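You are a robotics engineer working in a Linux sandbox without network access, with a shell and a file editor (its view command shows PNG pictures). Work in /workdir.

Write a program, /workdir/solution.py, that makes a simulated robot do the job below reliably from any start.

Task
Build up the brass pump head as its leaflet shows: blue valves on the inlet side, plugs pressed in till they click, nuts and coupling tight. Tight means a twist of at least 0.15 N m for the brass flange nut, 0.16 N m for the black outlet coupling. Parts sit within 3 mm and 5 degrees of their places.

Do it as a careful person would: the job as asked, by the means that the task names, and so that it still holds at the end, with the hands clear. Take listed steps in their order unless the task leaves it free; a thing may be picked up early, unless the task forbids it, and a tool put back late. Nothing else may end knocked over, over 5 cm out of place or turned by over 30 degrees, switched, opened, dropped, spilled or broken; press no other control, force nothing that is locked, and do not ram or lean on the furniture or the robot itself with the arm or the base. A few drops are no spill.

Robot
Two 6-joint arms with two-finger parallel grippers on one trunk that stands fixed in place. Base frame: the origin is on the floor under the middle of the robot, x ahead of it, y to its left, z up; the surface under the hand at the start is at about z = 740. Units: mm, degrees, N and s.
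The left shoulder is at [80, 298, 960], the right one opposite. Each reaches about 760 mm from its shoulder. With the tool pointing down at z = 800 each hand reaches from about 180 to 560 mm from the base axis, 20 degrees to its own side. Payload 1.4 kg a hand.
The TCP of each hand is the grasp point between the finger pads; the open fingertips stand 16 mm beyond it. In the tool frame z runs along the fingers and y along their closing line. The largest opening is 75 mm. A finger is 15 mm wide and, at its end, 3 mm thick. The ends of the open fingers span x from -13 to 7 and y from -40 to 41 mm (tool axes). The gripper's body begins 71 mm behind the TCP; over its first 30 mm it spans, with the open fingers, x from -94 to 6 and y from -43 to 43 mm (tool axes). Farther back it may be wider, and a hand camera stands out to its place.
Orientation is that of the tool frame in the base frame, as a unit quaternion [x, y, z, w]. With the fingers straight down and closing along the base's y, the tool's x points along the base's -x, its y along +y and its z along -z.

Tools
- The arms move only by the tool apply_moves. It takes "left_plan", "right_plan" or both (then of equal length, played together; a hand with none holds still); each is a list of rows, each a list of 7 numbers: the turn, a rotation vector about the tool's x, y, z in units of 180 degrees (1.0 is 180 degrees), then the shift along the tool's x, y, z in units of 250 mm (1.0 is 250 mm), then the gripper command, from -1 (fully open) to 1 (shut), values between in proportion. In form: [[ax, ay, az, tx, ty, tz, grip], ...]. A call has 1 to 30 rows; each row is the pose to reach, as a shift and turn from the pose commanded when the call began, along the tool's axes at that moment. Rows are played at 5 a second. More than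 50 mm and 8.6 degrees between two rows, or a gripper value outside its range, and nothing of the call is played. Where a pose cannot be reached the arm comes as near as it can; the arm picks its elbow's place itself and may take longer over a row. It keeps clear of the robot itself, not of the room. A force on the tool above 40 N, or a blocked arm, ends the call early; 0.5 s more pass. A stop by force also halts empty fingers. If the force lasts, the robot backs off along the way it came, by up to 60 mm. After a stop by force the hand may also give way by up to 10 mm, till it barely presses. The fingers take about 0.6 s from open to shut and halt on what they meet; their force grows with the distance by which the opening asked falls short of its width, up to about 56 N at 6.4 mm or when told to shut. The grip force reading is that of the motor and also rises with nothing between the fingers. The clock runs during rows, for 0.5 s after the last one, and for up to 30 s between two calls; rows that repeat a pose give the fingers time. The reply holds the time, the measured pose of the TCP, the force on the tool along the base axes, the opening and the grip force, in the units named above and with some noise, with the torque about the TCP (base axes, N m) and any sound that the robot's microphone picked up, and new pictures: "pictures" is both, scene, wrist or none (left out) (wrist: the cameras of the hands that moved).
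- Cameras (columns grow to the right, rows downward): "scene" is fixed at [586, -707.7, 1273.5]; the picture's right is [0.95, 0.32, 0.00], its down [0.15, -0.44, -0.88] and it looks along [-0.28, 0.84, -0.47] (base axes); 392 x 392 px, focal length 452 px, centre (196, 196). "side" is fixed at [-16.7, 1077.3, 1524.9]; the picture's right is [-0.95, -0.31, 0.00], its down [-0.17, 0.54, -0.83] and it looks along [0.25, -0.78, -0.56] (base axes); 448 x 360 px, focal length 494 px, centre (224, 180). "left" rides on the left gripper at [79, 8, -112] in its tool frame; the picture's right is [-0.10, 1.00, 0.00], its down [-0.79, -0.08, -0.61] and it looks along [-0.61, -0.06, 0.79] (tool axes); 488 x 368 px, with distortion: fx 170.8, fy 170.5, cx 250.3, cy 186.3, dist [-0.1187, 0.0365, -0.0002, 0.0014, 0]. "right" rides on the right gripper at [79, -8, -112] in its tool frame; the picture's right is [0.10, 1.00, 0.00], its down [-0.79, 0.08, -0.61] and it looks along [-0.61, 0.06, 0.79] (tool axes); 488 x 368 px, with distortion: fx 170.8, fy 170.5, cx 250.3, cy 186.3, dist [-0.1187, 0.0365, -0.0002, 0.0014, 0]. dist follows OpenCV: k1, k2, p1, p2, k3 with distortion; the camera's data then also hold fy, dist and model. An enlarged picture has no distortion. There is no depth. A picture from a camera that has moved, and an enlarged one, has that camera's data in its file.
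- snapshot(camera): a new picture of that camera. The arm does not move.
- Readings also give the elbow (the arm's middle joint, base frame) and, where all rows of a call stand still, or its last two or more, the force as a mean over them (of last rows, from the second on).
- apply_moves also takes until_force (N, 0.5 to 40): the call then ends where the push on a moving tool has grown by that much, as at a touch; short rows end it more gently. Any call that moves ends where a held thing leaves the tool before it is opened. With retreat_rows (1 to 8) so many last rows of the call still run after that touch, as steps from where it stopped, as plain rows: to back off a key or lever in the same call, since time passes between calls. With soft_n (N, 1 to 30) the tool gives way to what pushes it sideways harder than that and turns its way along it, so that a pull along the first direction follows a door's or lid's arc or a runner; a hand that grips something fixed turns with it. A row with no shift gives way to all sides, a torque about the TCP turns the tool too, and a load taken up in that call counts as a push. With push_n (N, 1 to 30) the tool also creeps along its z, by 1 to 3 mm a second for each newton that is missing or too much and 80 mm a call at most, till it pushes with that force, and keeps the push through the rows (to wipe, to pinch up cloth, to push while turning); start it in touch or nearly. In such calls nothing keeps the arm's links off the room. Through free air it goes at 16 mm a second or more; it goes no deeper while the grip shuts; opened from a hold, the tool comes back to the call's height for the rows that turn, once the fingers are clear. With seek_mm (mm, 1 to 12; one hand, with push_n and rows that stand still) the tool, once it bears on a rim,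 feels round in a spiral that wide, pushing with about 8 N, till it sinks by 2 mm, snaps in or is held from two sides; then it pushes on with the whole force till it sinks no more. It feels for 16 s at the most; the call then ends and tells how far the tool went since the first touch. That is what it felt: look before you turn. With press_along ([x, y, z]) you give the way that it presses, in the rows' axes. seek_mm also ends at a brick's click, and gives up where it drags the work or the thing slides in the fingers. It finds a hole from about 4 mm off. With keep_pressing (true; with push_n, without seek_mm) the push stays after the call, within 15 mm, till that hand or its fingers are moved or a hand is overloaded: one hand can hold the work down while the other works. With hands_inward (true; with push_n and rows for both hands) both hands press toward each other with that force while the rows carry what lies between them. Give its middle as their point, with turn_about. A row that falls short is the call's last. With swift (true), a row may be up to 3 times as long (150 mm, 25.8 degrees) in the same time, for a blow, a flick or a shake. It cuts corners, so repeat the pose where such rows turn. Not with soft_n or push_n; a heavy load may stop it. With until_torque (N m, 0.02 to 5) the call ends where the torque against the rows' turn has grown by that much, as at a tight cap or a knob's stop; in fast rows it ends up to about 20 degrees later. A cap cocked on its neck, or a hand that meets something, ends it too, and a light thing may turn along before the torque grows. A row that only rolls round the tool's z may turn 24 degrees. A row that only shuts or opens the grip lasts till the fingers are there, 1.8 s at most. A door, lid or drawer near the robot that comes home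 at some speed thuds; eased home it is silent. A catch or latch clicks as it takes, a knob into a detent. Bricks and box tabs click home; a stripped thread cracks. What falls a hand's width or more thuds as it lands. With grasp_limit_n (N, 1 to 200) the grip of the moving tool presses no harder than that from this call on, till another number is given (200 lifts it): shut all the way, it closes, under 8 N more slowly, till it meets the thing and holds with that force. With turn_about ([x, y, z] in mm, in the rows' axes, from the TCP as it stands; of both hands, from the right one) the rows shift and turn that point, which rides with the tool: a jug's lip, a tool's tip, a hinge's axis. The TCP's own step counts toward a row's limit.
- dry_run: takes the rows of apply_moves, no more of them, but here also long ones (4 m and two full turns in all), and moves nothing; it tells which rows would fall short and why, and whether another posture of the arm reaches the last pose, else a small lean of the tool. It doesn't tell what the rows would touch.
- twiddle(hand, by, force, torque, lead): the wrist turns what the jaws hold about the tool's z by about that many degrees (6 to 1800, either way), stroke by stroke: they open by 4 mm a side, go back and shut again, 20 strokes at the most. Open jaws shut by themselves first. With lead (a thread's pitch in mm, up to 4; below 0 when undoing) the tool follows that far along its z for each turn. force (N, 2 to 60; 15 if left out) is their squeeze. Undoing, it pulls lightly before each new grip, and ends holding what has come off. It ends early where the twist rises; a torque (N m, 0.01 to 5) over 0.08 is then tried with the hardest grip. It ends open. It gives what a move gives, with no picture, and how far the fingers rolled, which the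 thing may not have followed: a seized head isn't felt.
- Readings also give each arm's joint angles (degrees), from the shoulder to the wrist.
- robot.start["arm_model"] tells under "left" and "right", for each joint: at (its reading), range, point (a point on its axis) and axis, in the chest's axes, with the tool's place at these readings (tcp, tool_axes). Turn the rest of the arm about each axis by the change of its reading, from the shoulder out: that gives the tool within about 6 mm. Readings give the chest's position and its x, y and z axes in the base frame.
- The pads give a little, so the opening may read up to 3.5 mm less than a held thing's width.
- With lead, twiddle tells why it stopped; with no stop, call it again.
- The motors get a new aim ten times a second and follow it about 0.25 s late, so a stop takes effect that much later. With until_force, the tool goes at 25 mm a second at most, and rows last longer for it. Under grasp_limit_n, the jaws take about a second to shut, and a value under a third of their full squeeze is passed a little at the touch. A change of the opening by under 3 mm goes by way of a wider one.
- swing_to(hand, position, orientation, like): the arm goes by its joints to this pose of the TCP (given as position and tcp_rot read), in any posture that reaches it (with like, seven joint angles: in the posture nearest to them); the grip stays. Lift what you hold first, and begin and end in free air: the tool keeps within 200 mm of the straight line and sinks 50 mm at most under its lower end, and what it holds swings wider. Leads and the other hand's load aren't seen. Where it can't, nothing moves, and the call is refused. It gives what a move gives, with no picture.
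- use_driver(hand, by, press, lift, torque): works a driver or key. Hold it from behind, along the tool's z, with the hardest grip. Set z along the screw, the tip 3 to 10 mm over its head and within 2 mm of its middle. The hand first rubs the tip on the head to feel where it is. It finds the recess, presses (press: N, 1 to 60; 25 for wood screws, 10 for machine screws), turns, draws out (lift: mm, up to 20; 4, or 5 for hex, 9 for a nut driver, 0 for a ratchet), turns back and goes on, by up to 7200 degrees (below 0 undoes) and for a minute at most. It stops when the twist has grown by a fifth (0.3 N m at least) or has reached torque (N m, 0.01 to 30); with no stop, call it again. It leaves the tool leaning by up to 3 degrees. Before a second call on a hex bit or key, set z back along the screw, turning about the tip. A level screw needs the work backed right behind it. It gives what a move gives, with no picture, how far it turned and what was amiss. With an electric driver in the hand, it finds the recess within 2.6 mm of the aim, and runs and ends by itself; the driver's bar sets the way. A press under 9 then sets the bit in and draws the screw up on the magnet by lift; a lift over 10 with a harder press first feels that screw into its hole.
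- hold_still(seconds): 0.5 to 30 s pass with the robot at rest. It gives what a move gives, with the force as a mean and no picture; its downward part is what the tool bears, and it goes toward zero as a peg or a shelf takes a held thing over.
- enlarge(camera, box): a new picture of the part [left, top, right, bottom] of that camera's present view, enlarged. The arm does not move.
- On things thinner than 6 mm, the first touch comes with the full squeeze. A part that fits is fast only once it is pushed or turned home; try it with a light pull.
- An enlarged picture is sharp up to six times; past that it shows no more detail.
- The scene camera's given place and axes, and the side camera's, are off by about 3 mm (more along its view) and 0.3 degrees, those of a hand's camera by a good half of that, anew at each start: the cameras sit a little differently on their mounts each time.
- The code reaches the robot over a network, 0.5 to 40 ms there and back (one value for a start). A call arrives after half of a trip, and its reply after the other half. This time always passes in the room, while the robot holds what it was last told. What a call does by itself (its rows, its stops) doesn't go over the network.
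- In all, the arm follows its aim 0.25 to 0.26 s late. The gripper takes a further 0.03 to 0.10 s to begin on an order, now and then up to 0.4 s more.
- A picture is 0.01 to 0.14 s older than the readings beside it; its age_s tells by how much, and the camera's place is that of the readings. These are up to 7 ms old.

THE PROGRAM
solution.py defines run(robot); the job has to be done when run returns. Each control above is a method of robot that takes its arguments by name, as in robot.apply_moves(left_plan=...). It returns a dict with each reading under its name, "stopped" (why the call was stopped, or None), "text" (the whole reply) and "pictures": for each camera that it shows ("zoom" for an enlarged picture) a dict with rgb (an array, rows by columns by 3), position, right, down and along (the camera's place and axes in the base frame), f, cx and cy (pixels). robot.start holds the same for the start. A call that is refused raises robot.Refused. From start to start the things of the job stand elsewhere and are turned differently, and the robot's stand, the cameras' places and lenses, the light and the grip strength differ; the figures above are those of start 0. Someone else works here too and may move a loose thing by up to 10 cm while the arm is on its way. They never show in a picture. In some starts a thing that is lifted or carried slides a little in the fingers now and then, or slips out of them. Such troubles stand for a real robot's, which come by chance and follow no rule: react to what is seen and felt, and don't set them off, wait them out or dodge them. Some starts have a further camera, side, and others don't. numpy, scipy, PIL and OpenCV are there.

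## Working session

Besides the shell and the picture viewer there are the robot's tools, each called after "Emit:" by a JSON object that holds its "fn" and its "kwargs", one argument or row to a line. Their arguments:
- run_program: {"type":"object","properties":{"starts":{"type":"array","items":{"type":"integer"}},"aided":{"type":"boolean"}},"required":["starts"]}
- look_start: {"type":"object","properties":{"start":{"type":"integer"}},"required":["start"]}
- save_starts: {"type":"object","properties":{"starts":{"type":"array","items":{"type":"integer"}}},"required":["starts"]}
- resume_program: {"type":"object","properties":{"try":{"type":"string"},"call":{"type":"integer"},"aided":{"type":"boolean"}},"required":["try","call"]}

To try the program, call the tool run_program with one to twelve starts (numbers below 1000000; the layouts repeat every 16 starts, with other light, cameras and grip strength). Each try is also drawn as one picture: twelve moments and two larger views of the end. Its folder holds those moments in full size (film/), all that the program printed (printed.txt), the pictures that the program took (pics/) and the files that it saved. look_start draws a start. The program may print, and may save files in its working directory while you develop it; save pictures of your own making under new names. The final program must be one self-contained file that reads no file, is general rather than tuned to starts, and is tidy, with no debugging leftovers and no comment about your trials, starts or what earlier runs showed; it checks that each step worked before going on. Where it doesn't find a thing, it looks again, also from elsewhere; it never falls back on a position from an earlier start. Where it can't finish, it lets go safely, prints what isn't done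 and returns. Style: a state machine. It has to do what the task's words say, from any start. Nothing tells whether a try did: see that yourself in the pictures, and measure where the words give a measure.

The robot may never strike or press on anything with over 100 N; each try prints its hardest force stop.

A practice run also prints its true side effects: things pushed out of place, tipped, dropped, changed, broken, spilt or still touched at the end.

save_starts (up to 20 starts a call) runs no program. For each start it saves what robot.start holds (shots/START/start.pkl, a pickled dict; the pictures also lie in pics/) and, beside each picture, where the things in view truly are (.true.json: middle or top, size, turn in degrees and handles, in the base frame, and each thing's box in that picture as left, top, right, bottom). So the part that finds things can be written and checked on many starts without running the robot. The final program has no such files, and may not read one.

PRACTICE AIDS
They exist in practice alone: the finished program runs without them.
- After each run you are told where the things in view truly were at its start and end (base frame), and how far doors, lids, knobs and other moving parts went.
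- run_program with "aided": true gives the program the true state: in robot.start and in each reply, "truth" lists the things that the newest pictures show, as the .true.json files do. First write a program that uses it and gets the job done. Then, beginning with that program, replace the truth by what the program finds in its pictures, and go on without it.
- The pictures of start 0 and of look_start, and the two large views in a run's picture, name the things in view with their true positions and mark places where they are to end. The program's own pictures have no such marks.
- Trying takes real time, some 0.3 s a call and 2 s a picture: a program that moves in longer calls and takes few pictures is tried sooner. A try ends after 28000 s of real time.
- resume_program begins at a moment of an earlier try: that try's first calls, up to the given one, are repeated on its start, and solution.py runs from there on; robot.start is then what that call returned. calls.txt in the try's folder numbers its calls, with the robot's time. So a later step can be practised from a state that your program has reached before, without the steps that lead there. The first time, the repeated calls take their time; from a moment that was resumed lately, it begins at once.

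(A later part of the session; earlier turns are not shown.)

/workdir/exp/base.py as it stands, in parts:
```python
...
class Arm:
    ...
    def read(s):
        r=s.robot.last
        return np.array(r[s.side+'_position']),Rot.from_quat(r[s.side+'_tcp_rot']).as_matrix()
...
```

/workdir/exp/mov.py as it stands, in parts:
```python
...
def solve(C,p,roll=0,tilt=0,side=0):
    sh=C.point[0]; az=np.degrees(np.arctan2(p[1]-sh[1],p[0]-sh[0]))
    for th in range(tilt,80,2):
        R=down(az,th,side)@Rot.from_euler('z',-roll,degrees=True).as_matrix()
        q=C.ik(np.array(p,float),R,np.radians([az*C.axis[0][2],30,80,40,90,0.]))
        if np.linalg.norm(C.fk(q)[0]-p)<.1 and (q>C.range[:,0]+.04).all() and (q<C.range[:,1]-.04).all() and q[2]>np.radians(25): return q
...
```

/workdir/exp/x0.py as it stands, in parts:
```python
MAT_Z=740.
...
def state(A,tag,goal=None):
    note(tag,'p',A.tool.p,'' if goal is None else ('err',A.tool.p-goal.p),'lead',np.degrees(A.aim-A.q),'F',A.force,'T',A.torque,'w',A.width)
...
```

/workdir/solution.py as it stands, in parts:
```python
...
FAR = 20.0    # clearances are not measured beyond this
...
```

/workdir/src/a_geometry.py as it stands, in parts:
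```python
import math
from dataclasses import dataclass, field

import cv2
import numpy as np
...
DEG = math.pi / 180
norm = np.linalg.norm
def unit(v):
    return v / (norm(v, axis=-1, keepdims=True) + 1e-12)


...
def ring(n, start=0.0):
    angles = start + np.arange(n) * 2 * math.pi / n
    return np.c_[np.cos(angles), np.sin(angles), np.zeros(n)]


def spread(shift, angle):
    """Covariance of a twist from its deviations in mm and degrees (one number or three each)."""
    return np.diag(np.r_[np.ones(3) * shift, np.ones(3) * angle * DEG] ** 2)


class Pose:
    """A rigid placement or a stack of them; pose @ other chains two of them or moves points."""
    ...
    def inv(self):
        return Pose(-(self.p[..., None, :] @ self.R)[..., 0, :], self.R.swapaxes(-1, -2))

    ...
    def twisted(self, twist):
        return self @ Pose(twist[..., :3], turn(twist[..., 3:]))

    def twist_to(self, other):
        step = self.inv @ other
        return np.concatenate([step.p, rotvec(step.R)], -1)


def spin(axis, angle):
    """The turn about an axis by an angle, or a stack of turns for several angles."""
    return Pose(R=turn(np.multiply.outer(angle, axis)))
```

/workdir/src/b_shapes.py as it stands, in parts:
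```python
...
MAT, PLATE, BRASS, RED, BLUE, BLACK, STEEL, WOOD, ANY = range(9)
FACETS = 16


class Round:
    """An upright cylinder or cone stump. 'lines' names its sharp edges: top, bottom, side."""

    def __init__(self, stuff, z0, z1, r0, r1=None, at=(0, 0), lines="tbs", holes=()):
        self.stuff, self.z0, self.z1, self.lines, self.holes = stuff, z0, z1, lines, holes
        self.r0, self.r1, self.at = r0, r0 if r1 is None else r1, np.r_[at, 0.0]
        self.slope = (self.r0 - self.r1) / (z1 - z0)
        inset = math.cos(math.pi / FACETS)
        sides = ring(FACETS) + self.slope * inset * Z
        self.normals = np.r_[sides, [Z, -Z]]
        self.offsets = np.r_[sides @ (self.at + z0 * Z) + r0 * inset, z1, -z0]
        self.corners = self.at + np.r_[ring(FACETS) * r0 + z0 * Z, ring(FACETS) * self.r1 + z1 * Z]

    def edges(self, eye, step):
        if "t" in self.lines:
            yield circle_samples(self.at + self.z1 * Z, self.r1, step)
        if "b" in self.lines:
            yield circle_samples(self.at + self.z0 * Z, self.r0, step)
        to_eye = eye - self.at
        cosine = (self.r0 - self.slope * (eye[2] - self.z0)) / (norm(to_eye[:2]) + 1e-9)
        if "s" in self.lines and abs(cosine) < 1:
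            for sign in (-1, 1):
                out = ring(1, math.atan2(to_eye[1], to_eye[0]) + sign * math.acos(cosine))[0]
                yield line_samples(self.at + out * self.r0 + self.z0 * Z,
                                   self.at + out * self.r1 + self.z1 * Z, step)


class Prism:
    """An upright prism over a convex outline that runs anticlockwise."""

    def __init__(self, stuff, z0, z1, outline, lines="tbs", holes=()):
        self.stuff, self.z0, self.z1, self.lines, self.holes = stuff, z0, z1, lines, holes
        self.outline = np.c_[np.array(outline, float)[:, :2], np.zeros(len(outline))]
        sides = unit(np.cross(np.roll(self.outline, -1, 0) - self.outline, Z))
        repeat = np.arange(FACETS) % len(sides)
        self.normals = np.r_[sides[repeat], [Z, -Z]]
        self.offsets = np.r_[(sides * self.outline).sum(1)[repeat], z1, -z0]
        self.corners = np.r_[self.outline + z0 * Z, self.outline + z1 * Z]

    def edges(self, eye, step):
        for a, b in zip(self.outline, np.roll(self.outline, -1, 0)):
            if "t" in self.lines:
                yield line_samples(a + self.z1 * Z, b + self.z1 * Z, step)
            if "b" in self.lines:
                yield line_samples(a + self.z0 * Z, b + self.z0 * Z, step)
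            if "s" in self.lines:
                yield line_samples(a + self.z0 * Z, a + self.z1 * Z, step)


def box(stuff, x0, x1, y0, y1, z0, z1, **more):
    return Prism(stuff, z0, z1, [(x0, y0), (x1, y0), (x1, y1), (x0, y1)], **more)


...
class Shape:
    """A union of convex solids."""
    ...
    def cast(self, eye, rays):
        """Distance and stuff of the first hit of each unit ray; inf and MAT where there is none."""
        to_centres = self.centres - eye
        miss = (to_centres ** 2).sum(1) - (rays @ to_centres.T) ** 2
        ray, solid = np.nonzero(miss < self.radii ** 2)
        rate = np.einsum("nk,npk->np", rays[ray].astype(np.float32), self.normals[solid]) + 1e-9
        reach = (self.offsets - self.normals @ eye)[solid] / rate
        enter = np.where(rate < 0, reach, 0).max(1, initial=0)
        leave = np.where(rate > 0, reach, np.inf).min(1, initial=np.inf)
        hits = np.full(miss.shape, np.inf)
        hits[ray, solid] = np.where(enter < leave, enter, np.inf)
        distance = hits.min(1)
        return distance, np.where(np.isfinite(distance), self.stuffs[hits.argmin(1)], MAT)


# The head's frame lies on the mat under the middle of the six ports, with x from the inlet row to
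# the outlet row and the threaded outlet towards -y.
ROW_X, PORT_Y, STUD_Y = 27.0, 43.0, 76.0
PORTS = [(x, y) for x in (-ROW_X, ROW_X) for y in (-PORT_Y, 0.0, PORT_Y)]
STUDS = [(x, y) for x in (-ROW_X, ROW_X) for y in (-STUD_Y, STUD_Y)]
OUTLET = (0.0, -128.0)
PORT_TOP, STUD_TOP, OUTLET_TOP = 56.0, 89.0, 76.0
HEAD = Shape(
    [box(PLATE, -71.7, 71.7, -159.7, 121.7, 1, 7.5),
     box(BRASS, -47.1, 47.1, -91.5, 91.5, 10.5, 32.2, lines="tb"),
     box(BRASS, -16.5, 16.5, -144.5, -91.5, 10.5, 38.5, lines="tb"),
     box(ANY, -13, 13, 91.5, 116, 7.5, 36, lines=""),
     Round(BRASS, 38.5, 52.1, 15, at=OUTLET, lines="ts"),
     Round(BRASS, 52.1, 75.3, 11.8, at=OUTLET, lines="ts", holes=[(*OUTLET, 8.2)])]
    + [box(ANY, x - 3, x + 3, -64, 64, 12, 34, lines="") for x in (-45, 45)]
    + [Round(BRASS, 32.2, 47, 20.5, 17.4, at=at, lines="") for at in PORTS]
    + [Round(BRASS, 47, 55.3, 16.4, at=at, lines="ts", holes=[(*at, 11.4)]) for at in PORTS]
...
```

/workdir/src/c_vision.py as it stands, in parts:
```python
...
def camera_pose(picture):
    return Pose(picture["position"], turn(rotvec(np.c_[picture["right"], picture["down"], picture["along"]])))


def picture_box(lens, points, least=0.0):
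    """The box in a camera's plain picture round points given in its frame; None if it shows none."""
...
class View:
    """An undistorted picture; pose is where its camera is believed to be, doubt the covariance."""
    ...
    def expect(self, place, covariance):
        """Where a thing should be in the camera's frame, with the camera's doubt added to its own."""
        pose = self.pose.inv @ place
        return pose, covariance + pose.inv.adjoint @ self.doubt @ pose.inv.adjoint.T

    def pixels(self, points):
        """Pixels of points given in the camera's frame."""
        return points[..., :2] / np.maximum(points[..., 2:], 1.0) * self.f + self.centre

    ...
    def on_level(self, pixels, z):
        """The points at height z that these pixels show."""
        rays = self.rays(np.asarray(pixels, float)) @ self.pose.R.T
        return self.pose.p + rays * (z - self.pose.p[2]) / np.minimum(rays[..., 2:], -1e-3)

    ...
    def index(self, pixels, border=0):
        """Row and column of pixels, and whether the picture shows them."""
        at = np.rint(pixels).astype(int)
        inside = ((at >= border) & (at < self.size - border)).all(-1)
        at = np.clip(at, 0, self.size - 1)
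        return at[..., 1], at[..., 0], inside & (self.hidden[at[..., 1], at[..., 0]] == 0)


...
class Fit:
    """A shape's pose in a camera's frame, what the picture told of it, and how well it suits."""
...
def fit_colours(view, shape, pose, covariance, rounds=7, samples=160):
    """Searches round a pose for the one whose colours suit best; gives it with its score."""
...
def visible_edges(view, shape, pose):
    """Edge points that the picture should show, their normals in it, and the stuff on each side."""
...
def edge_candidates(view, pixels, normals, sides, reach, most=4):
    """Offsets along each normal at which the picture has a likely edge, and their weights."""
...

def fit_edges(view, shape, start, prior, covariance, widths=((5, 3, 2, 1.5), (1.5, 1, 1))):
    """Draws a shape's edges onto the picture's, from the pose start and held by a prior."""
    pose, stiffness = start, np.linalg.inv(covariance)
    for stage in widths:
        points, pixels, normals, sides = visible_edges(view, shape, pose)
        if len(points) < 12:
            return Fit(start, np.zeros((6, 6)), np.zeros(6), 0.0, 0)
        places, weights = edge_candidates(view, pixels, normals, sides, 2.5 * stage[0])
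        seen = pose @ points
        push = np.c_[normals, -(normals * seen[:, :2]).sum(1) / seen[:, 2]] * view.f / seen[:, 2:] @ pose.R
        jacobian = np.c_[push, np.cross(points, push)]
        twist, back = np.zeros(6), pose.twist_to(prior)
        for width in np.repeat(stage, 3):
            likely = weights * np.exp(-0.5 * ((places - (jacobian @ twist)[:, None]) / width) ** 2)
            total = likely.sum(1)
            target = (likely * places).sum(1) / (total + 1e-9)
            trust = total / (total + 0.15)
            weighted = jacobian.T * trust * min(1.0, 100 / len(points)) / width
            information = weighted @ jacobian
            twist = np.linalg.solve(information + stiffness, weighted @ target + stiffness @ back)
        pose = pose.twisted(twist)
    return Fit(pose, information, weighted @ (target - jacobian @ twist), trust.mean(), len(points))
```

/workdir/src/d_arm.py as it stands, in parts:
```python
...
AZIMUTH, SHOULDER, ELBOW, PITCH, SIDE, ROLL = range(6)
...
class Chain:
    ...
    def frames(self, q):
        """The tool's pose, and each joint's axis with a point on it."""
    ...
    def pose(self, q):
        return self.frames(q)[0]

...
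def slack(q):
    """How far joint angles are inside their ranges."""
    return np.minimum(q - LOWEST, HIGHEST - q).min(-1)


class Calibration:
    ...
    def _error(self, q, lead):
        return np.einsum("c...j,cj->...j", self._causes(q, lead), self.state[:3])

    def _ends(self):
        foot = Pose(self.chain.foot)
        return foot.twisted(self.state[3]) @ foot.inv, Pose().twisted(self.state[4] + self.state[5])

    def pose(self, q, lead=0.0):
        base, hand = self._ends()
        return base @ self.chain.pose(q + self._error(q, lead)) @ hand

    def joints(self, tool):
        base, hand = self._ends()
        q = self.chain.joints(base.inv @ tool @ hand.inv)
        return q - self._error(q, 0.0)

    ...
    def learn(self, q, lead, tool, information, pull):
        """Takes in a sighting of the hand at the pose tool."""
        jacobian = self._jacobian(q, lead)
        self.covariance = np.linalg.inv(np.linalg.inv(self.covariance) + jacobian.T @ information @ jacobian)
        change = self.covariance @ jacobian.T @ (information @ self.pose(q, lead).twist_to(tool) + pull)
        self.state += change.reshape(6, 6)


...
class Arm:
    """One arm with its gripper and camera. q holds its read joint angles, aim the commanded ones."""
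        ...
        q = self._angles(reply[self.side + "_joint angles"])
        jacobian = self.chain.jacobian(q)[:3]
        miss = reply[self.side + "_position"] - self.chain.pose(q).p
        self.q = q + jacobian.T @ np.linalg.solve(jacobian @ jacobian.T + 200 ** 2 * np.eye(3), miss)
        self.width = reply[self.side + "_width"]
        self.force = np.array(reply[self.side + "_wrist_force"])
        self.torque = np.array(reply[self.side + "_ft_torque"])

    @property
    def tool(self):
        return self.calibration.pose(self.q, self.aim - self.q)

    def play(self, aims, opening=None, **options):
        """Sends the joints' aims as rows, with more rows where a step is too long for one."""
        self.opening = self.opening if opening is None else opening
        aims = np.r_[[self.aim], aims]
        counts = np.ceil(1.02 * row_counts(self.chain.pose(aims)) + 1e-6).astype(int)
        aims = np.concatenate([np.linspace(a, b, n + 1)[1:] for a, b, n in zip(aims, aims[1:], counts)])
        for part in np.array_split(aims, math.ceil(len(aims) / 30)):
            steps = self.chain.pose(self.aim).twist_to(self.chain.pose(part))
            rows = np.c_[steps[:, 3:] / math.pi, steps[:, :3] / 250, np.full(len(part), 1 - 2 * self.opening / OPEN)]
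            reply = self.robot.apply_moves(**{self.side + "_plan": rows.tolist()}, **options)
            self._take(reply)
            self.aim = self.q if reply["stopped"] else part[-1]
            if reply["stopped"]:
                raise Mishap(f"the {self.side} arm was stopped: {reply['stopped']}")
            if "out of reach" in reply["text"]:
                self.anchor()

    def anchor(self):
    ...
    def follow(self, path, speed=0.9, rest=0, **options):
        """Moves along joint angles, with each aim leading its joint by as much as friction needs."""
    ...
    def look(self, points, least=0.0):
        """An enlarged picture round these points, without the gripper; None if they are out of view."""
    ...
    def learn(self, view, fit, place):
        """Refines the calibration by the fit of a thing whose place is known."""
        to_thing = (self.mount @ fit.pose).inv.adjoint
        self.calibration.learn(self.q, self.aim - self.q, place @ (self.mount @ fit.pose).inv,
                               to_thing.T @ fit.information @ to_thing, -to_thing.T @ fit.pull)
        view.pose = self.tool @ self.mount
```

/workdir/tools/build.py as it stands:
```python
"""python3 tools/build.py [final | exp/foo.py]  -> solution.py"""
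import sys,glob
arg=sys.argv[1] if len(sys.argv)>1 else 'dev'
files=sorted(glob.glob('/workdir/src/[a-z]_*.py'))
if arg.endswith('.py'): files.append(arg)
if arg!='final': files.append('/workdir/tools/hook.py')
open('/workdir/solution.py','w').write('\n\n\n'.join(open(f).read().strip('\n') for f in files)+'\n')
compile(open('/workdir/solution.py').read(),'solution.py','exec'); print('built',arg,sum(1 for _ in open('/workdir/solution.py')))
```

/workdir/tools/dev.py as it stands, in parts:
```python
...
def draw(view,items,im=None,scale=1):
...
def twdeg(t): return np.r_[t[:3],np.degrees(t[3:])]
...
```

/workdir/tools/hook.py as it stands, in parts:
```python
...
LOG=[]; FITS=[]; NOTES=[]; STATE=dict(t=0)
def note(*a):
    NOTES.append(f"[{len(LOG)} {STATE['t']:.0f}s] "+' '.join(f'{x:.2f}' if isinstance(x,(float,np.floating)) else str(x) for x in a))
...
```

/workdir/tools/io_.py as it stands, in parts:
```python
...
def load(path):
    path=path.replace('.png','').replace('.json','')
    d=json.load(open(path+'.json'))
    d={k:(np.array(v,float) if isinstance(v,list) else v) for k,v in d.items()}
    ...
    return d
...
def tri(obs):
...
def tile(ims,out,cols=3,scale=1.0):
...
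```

View /workdir/view/a.png

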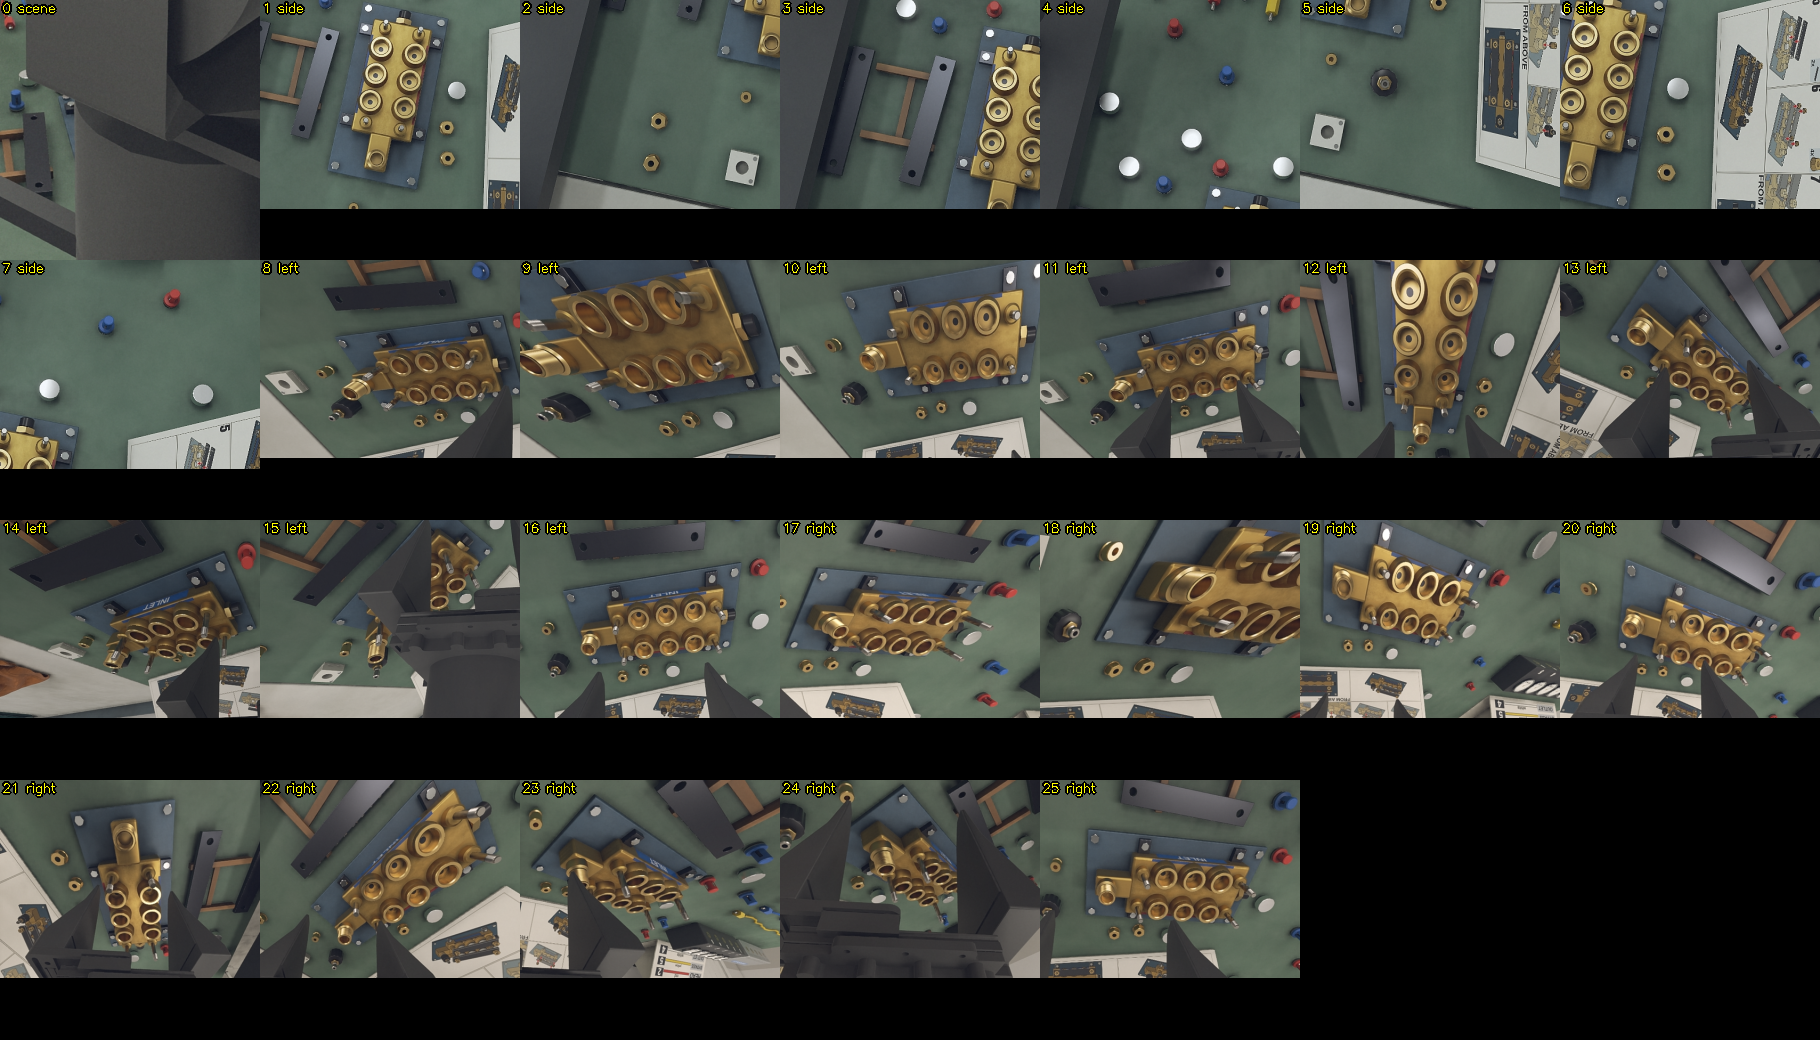

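```bash
cd /workdir && cat > /tmp/m.py <<'E'
from dev import *
from scipy.optimize import minimize
V=[]
for s in (0,3,6,9,11,14,15,5,7,8):
    st=pickle.load(open(f'shots/{s}/start.pkl','rb')); V.append(View(st['pictures']['scene']))
for s in (12,2,11,6):
    st=pickle.load(open(f'shots/{s}/start.pkl','rb')); V.append(View(st['pictures']['side']))
P=lambda s:pickle.load(open(f'shots/{s}/start.pkl','rb'))['pictures']['scene']
print('top',tri([(P(3),(1325-1176,310)),(P(6),(921-784,715-392)),(P(14),(958-784,1518-1176)),(P(11),(1366-1176,1134-784)),(P(15),(1335-1176,1458-1176))]))
print('bot',tri([(P(3),(1325-1176,340)),(P(6),(923-784,743-392)),(P(14),(958-784,1558-1176)),(P(11),(1365-1176,1163-784)),(P(15),(1335-1176,1490-1176))]))
S=Shape([box(BLACK,-150,160,-400,400,820,870)])
ims=[draw(v,[(S,v.pose.inv,(255,255,0))]) for v in V]
tile(ims[:8],'view/a.png',4)
import json
for s in range(16):
    T={}
    for f in glob.glob(f'shots/{s}/pics/*.true.json'):
        for t in json.load(open(f))['things']:
            if 'centre' in t: T[(t['name'],*t['centre'])]=t
    print(s,len(T),[(t['name'][:12],t['centre'],t['yaw'],t['tilt']) for t in T.values() if t['centre'][0]<225 or t['tilt']>2])
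E
./py /tmp/m.py
```

```text
top [ 176.03 -382.05  798.34]
bot [ 173.67 -385.3   740.22]
0 16 [('black valve ', [218.0, 23.0, 756.0], -99.0, 0), ('red check va', [210.0, 282.0, 755.0], -57.0, 0), ('large jetter', [313.0, -72.0, 748.0], 98.0, 90), ('valve plug', [222.0, 351.0, 750.0], 9.0, 0)]
1 16 [('black valve ', [288.0, 3.0, 752.0], -86.0, 36)]
2 16 [('black valve ', [220.0, -32.0, 756.0], -90.0, 0), ('red check va', [211.0, 171.0, 755.0], -149.0, 0), ('valve plug', [177.0, 37.0, 750.0], 2.0, 0), ('valve plug', [219.0, 101.0, 750.0], -44.0, 0)]
3 16 [('blue check v', [170.0, -64.0, 755.0], -27.0, 0), ('black valve ', [220.0, -82.0, 756.0], -90.0, 0)]
4 16 [('blue check v', [207.0, 160.0, 755.0], -144.0, 0), ('black valve ', [220.0, 18.0, 756.0], -90.0, 0), ('red check va', [194.0, 291.0, 755.0], -104.0, 0)]
5 16 [('black valve ', [218.0, -38.0, 756.0], -95.0, 0)]
6 16 []
7 16 []
8 16 []
9 16 [('black valve ', [205.0, -82.0, 752.0], -86.0, 5), ('red check va', [191.0, 347.0, 755.0], 73.0, 0), ('valve plug', [223.0, 122.0, 750.0], -21.0, 0), ('valve plug', [214.0, 185.0, 750.0], 67.0, 0)]
10 16 [('black valve ', [291.0, 13.0, 753.0], -85.0, 24)]
11 16 []
12 16 [('black valve ', [173.0, 49.0, 744.0], -91.0, 0), ('valve plug', [221.0, 204.0, 750.0], 77.0, 0), ('valve plug', [174.0, 289.0, 750.0], 23.0, 0)]
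13 16 [('black valve ', [202.0, -111.0, 756.0], -97.0, 0), ('red check va', [175.0, 162.0, 755.0], 42.0, 0)]
14 16 [('black valve ', [189.0, 28.0, 751.0], -90.0, 31), ('red check va', [204.0, 236.0, 755.0], -70.0, 0), ('valve plug', [196.0, 296.0, 750.0], 178.0, 0)]
15 16 [('black valve ', [192.0, -155.0, 754.0], -78.0, 6), ('red check va', [214.0, 7.0, 755.0], -90.0, 0), ('brass flange', [205.0, -422.0, 747.0], -39.0, 0)]
```

View /workdir/view/a.png

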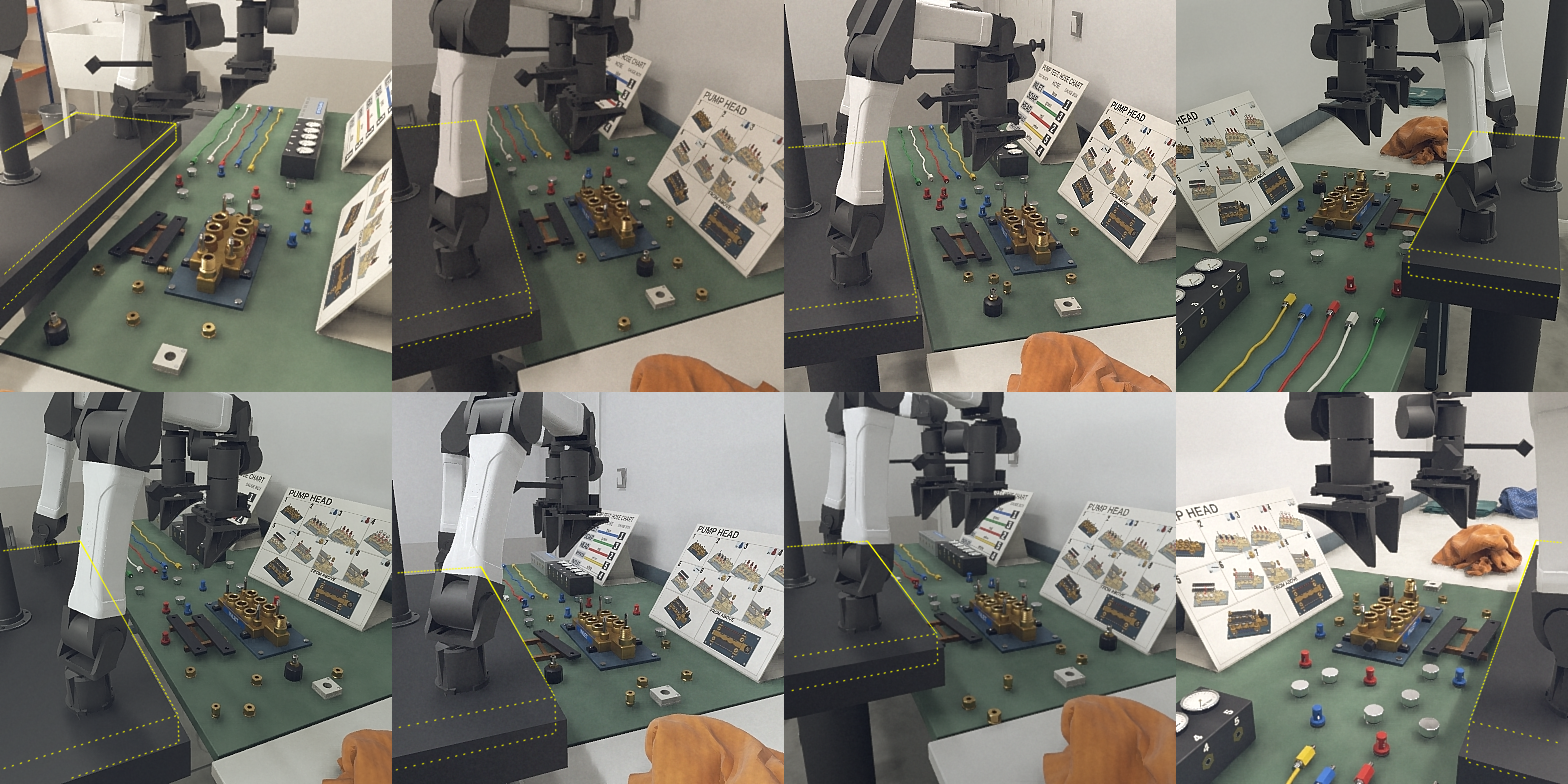

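```bash
cd /workdir && cat > /tmp/m.py <<'E'
from dev import *
V=[]
for s in range(16):
    st=pickle.load(open(f'shots/{s}/start.pkl','rb')); V+= [View(st['pictures'][c]) for c in('scene','side')]
G=[]
for v in V:
    g=cv2.GaussianBlur(np.log(v.rgb.mean(2)+10),(0,0),1.0); G.append((cv2.Sobel(g,-1,1,0),cv2.Sobel(g,-1,0,1)))
def line(a,b):
    tot=0
    for v,(gx,gy) in zip(V,G):
        P=v.pose.inv@np.linspace(a,b,80); px=v.pixels(P); t=unit(px[41]-px[40]); ok=v.index(px)[2]&(P[:,2]>50)
        m=px[None].astype(np.float32); e=cv2.remap(gx,m,None,1)[0]*t[1]-cv2.remap(gy,m,None,1)[0]*t[0]
        tot+=abs((np.tanh(e)*ok).sum())
    return tot
r=sorted([(round(line((x,-420,z),(x,420,z))),x,z) for x in range(140,180,2) for z in range(780,900,3)])[::-1]; print(r[:8]); 
x0,z0=r[0][1:]; print([(z,round(line((x0,-420,z),(x0,420,z)))) for z in range(780,900,5)])
r=sorted([(round(line((-50,-y,z),(x0,-y,z))+line((-50,y,z),(x0,y,z))),y,z) for y in range(400,500,3) for z in (z0,)])[::-1]; print(r[:4]); y0=r[0][1]
print([(z,round(line((-50,-y0,z),(x0,-y0,z)))) for z in range(780,900,5)])
S=Shape([box(BLACK,-150,x0,-y0,y0,z0-40,z0)]+[Round(BLACK,z0,960,35,at=(60,y)) for y in(-300,300)])
tile([draw(V[k],[(S,V[k].pose.inv,(255,255,0))]) for k in (0,6,18,28,25,5,1,13)],'view/a.png',4)
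E
./py /tmp/m.py
```

```text
[(742, 162, 855), (730, 164, 858), (730, 162, 858), (708, 164, 855), (699, 162, 852), (675, 164, 861), (674, 162, 861), (640, 160, 852)]
[(780, 431), (785, 473), (790, 498), (795, 436), (800, 373), (805, 275), (810, 219), (815, 218), (820, 241), (825, 268), (830, 304), (835, 344), (840, 386), (845, 516), (850, 654), (855, 742), (860, 697), (865, 537), (870, 379), (875, 298), (880, 244), (885, 214), (890, 198), (895, 167)]
[(1141, 436, 855), (1072, 433, 855), (771, 439, 855), (726, 430, 855)]
[(780, 133), (785, 140), (790, 185), (795, 198), (800, 244), (805, 213), (810, 205), (815, 214), (820, 211), (825, 218), (830, 224), (835, 247), (840, 321), (845, 400), (850, 462), (855, 521), (860, 416), (865, 253), (870, 123), (875, 91), (880, 81), (885, 71), (890, 55), (895, 62)]
```

View /workdir/view/a.png

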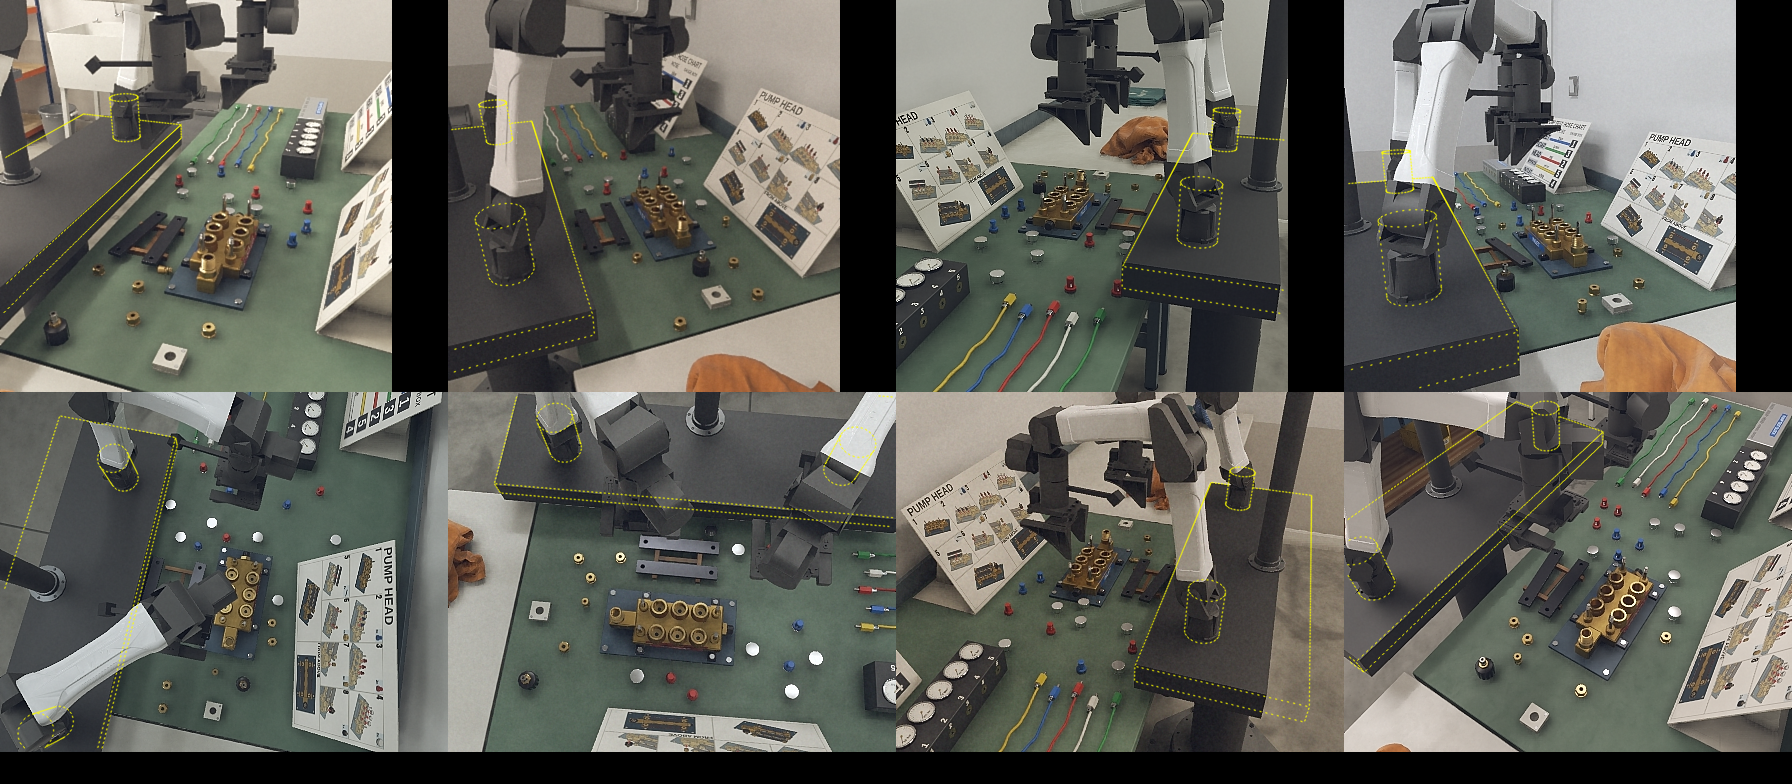

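```bash
cd /workdir
python3 - <<'E'
import re
p='src/a_geometry.py'; s=open(p).read()
s=s.replace("from dataclasses import dataclass, field\n","from dataclasses import dataclass\nfrom enum import Enum, auto\n").replace("import math\n","import copy\nimport math\n")
s+='''

def ball(centre, radius):
    """Points all over a sphere."""
    return centre + radius * np.r_[ring(8), [Z, -Z], (ring(8) + Z) * 0.71, (ring(8) - Z) * 0.71]


def spread_about(pose, pivot, shift, angle):
    """Covariance of a pose's twist, from deviations given in the frame pivot."""
    adjoint = (pose.inv @ pivot).adjoint
    return adjoint @ spread(shift, angle) @ adjoint.T


def combinations(*choices):
    """For each list of choices, a column of the table that combines them in every way."""
    return [column.ravel() for column in np.meshgrid(*choices, indexing="ij")]
'''
open(p,'w').write(s)

p='src/b_shapes.py'; s=open(p).read()
s=s.replace('''class Round:
    """An upright cylinder or cone stump. 'lines' names its sharp edges: top, bottom, side."""
''','''class Solid:
    """A convex body of one stuff. 'lines' names its sharp edges: top, bottom, side."""

    def moved(self, shift):
        other = copy.copy(self)
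        other.z0, other.z1, other.at = self.z0 + shift[2], self.z1 + shift[2], self.at + shift * (X + Y)
        other.offsets, other.corners = self.offsets + self.normals @ shift, self.corners + shift
        other.holes = [(x + shift[0], y + shift[1], r) for x, y, r in self.holes]
        return other


class Round(Solid):
    """An upright cylinder or cone stump."""
''')
s=s.replace("class Prism:","class Prism(Solid):").replace("self.outline","self.at")
s=s.replace('''        return distance, np.where(np.isfinite(distance), self.stuffs[hits.argmin(1)], MAT)
''','''        return distance, np.where(np.isfinite(distance), self.stuffs[hits.argmin(1)], MAT)

    def gaps(self, centres, radii):
        """How far each ball is from the shape, up to FAR."""
        gaps = np.full(len(centres), FAR)
        near = np.flatnonzero(box_distance(centres, self.corners) < radii + FAR)
        for solid in self.solids if len(near) else ():
            k = near[box_distance(centres[near], solid.corners) < radii[near] + gaps[near]]
            beyond = centres[k] @ solid.normals.T - solid.offsets
            aside, over = beyond[:, :-2].max(1), beyond[:, -2:].max(1)
            distance = np.where((aside > 0) & (over > 0), np.hypot(aside, over), np.maximum(aside, over))
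            gaps[k] = np.minimum(gaps[k], distance - radii[k])
        return gaps


def box_distance(points, corners):
    beyond = np.maximum(corners.min(0) - points, points - corners.max(0))
    return np.maximum(np.maximum(beyond[:, 0], beyond[:, 1]), beyond[:, 2])
''')
s=s.replace("FACETS = 16\n","FACETS = 16\nFAR = 25.0    # gaps are not measured beyond this\nMAT_Z = 740.0\n")
open(p,'w').write(s)

p='src/c_vision.py'; s=open(p).read()
a=s.index('def fit_edges')
s=s[:a]+'''def fit_edges(view, shape, start, prior, covariance, widths=((5, 3, 2, 1.5), (1.5, 1, 1))):
    """Draws a shape's edges onto the picture's, from the pose start and held by a prior.

    The shape may swell a little as a seventh unknown, so that its size isn't taken for distance.
    """
    pose, stiffness = start, np.eye(7) / 0.15 ** 2
    stiffness[:6, :6] = np.linalg.inv(covariance)
    for stage in widths:
        points, pixels, normals, sides = visible_edges(view, shape, pose)
        if len(points) < 12:
            return Fit(start, np.zeros((6, 6)), np.zeros(6), 0.0, 0)
        places, weights = edge_candidates(view, pixels, normals, sides, 2.5 * stage[0])
        seen = pose @ points
        push = np.c_[normals, -(normals * seen[:, :2]).sum(1) / seen[:, 2]] * view.f / seen[:, 2:] @ pose.R
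        jacobian = np.c_[push, np.cross(points, push), (push * (points - shape.middle)).sum(1) / shape.radius]
        step, back = np.zeros(7), np.r_[pose.twist_to(prior), 0]
        for width in np.repeat(stage, 3):
            likely = weights * np.exp(-0.5 * ((places - (jacobian @ step)[:, None]) / width) ** 2)
            total = likely.sum(1)
            target = (likely * places).sum(1) / (total + 1e-9)
            trust = total / (total + 0.15)
            weighted = jacobian.T * trust * min(1.0, 100 / len(points)) / width
            information = weighted @ jacobian
            step = np.linalg.solve(information + stiffness, weighted @ target + stiffness @ back)
        pose = pose.twisted(step[:6])
    information -= np.outer(information[6], information[6]) / (information[6, 6] + stiffness[6, 6])
    pull = weighted @ (target - jacobian @ step)
    return Fit(pose, information[:6, :6], pull[:6], trust.mean(), len(points))


def fit_shape(view, shape, prior, covariance):
    """Fits edges both from the prior and from where the colours suit, and gives the better fit."""
    starts = (prior, fit_colours(view, shape, prior, covariance)[0])
    return max((fit_edges(view, shape, start, prior, covariance) for start in starts), key=lambda fit: fit.support)
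'''
open(p,'w').write(s)

p='src/d_arm.py'; s=open(p).read()
s=s.replace('''    def _ends(self):
        foot = Pose(self.chain.foot)
        return foot.twisted(self.state[3]) @ foot.inv, Pose().twisted(self.state[4] + self.state[5])

    def pose(self, q, lead=0.0):
        base, hand = self._ends()
        return base @ self.chain.pose(q + self._error(q, lead)) @ hand

    def joints(self, tool):
        base, hand = self._ends()
        q = self.chain.joints(base.inv @ tool @ hand.inv)
''','''    @property
    def base(self):
        return Pose(self.chain.foot).twisted(self.state[3]) @ Pose(-self.chain.foot)

    @property
    def hand(self):
        return Pose().twisted(self.state[4] + self.state[5])

    def pose(self, q, lead=0.0):
        return self.base @ self.chain.pose(q + self._error(q, lead)) @ self.hand

    def joints(self, tool):
        q = self.chain.joints(self.base.inv @ tool @ self.hand.inv)
''')
open(p,'w').write(s)
E
cat > src/e_room.py <<'E'
# ----------------------------------------------------------------------------------------------
# The robot's own body: its stand as a shape, and an arm as a cloud of balls (x, y, z, radius)
# ----------------------------------------------------------------------------------------------

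STAND_FRONT = 163.0
STAND = Shape([box(BLACK, -65, STAND_FRONT, -436, 436, 804, 857), Round(BLACK, 857, 1500, 45)]
              + [Round(BLACK, 857, 1020, 52, at=(60, y)) for y in (-300, 300)])


def ball_row(a, b, count, radius):
    return np.c_[np.linspace(a, b, count), np.full(count, radius)]


FINGER_BALLS = np.concatenate([
    ball_row((7 - r, r, z), (back + r, r, z), count, r)
    for z, back, r, count in ((14.5, -8, 1.5, 4), (10.5, -12, 1.8, 5), (6, -17, 2.3, 5), (1, -22, 2.7, 5),
                              (-5, -28, 3.2, 6), (-12, -35, 4, 6), (-21, -45, 5.2, 6), (-32, -58, 7, 6),
                              (-45, -74, 9.5, 6), (-62, -96, 11, 6))])
HAND_BALLS = np.concatenate(
    [ball_row((-8, y, -85), (-80, y, -85), 4, 15) for y in (-29, 0, 29)]
    + [ball_row((-44, 0, -115), (-44, 0, -180), 3, 34), ball_row((0, 0, -122), (66, 0, -126), 5, 10),
       ball_row((88, -6, -126), (88, 6, -126), 2, 15)])
NO_LOAD = np.zeros((0, 4))


def arm_balls(arm, q, width, load=NO_LOAD):
    """Centres for each of a stack of postures, and radii; load has more balls in the tool's frame."""
    fingers = [(FINGER_BALLS + [0, width / 2, 0, 0]) * [1, side, 1, 1] for side in (-1, 1)]
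    hand = np.concatenate(fingers + [HAND_BALLS, load])
    _, axes, points = arm.chain.frames(q)
    links = np.concatenate([np.linspace(points[:, ELBOW], points[:, PITCH], 6, axis=1),
                            (points[:, SIDE] - 52 * axes[:, SIDE])[:, None]], 1)
    return np.concatenate([arm.calibration.pose(q) @ hand[:, :3], links], 1), np.r_[hand[:, 3], [42] * 7]
E
cat > exp/x3.py <<'E'
# survey data
def tool_turn(heading, lean, side=0.0):
    return spin(Z, heading) @ spin(X, side + 0 * lean) @ spin(Y, math.pi - lean)
CELL=2.0
GRID=np.stack(np.meshgrid(np.arange(-400,400,CELL),np.arange(-500,500,CELL),0),-1)[:,:,0]
def disc(r): n=2*round(r/CELL)+1; return cv2.getStructuringElement(cv2.MORPH_ELLIPSE,(n,n))
def opened(m,r): return cv2.morphologyEx(m.astype(np.uint8),cv2.MORPH_OPEN,disc(r))>0
def covered(H,view,shape,pose,margin=4):
    m=np.zeros(GRID.shape[:2],np.uint8); eye=H.inv@view.pose.p
    for s in shape.solids:
        c=(H.inv@pose)@s.corners; p=eye+(c-eye)*eye[2]/np.maximum(eye[2]-c[:,2:],5)
        h=cv2.convexHull(((p-GRID[0,0])[:,:2]/CELL).round().astype(np.int32)); cv2.fillConvexPoly(m,h,1)
    return cv2.dilate(m,disc(margin))>0
def find_head(robot):
    lens=robot.start['pictures']['scene']; v=View(lens)
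    g=np.stack(np.meshgrid(np.arange(200,800,4.),np.arange(-400,400,4.),MAT_Z+40),-1)[:,:,0]
    r,c,sh=v.index(v.pixels(v.pose.inv@g)); t=cv2.GaussianBlur(v.stuff[r,c,BRASS]*sh,(0,0),12,borderType=cv2.BORDER_CONSTANT)
    c=g.reshape(-1,3)[t.argmax()]
    v=View(robot.enlarge(camera='scene',box=picture_box(lens,camera_pose(lens).inv@ball(c,190)))['pictures']['zoom'])
    F=[fit_shape(v,HEAD,*v.expect(Pose(c-40*Z)@spin(Z,a*DEG),spread([20,20,.1],[.05,.05,15]))) for a in range(0,360,30)]
    f=max(F,key=lambda f:f.support); H=v.pose@f.pose; note('head',c,H.p,np.degrees(H.yaw),np.array([f.support for f in F]))
    return Pose([*H.p[:2],MAT_Z])@spin(Z,H.yaw)
def run(robot):
    L,R=Arm(robot,'left'),Arm(robot,'right'); H=find_head(robot)
    park=lambda A:A.follow([np.array([np.sign(A.chain.foot[1])*50,0,100,75,0,0])*DEG])
    park(R); park(L)
    for A,s in((L,1),(R,-1)):
        for x,y in((-140,90),(130,90),(130,265),(-140,265)):
            c=H@np.array([x,s*y,0.]); d=c-A.chain.foot
            h,l=combinations(np.arange(-90,91,15)*DEG,np.arange(-10,61,5)*DEG)
            T=Pose(c)@tool_turn(h+math.atan2(d[1],d[0]),l)@Pose((-20,0,-215)); q=A.calibration.joints(T)
            cen,rad=arm_balls(A,q,75); gap=STAND.gaps(cen.reshape(-1,3),np.tile(rad,len(q))).reshape(len(q),-1).min(1)
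            cost=abs(l)+.2*abs(h)+10*(slack(q)<3*DEG)+10*(q[:,ELBOW]<40*DEG)+10*(gap<20); k=cost.argmin()
            A.follow([q[k]],rest=1)
            v=A.look(H@HEAD.corners); sup=0
            if v:
                f=fit_shape(v,HEAD,*v.expect(H,spread(.05,.02))); t0=A.tool; sup=f.support
                if f.support>.5: A.learn(v,f,H)
            note('lookout',A.side,x,y,np.degrees([h[k],l[k]]),cost[k],'sight',sup,f.count,twdeg(t0.twist_to(A.tool)))
            v=A.look(c+200*ring(12)); DATA.append(dict(n=len(LOG),wide=True,cam=(v.pose.p,v.pose.R),doubt=v.doubt,hidden=cv2.imencode('.png',v.hidden)[1]))
            r,cc,sh=v.index(v.pixels((v.pose.inv@H)@GRID)); st=v.stuff[r,cc]; mat=sh&(st[...,MAT]>.5); hd=covered(H,v,HEAD,H)
            big=cv2.dilate(opened(~mat&~hd,35).astype(np.uint8),disc(4))>0
            odd=opened(sh&~mat&(st[...,WOOD]<.5)&~hd&~big,4)
            n,lab,stats,cs=cv2.connectedComponentsWithStats(odd.astype(np.uint8))
            for a,p in zip(stats[1:,4],cs[1:]):
                p=H@(GRID[0,0]+np.r_[p,0]*CELL)
                if a<25 or norm(p-c)>190: continue
                p=v.on_level(v.pixels(v.pose.inv@p),MAT_Z+11); z=A.look(ball(p,42 if a<700 else 115),60)
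                if z: DATA.append(dict(n=len(LOG),wide=False,p=p,area=a,cam=(z.pose.p,z.pose.R),doubt=z.doubt,hidden=cv2.imencode('.png',z.hidden)[1]))
        park(A); note('foot',twdeg(A.calibration.state[3]))
    pickle.dump(((H.p,H.R),DATA),open('data.pkl','wb'))
DATA=[]
E
python3 tools/build.py exp/x3.py
```

```text
built exp/x3.py 900
```

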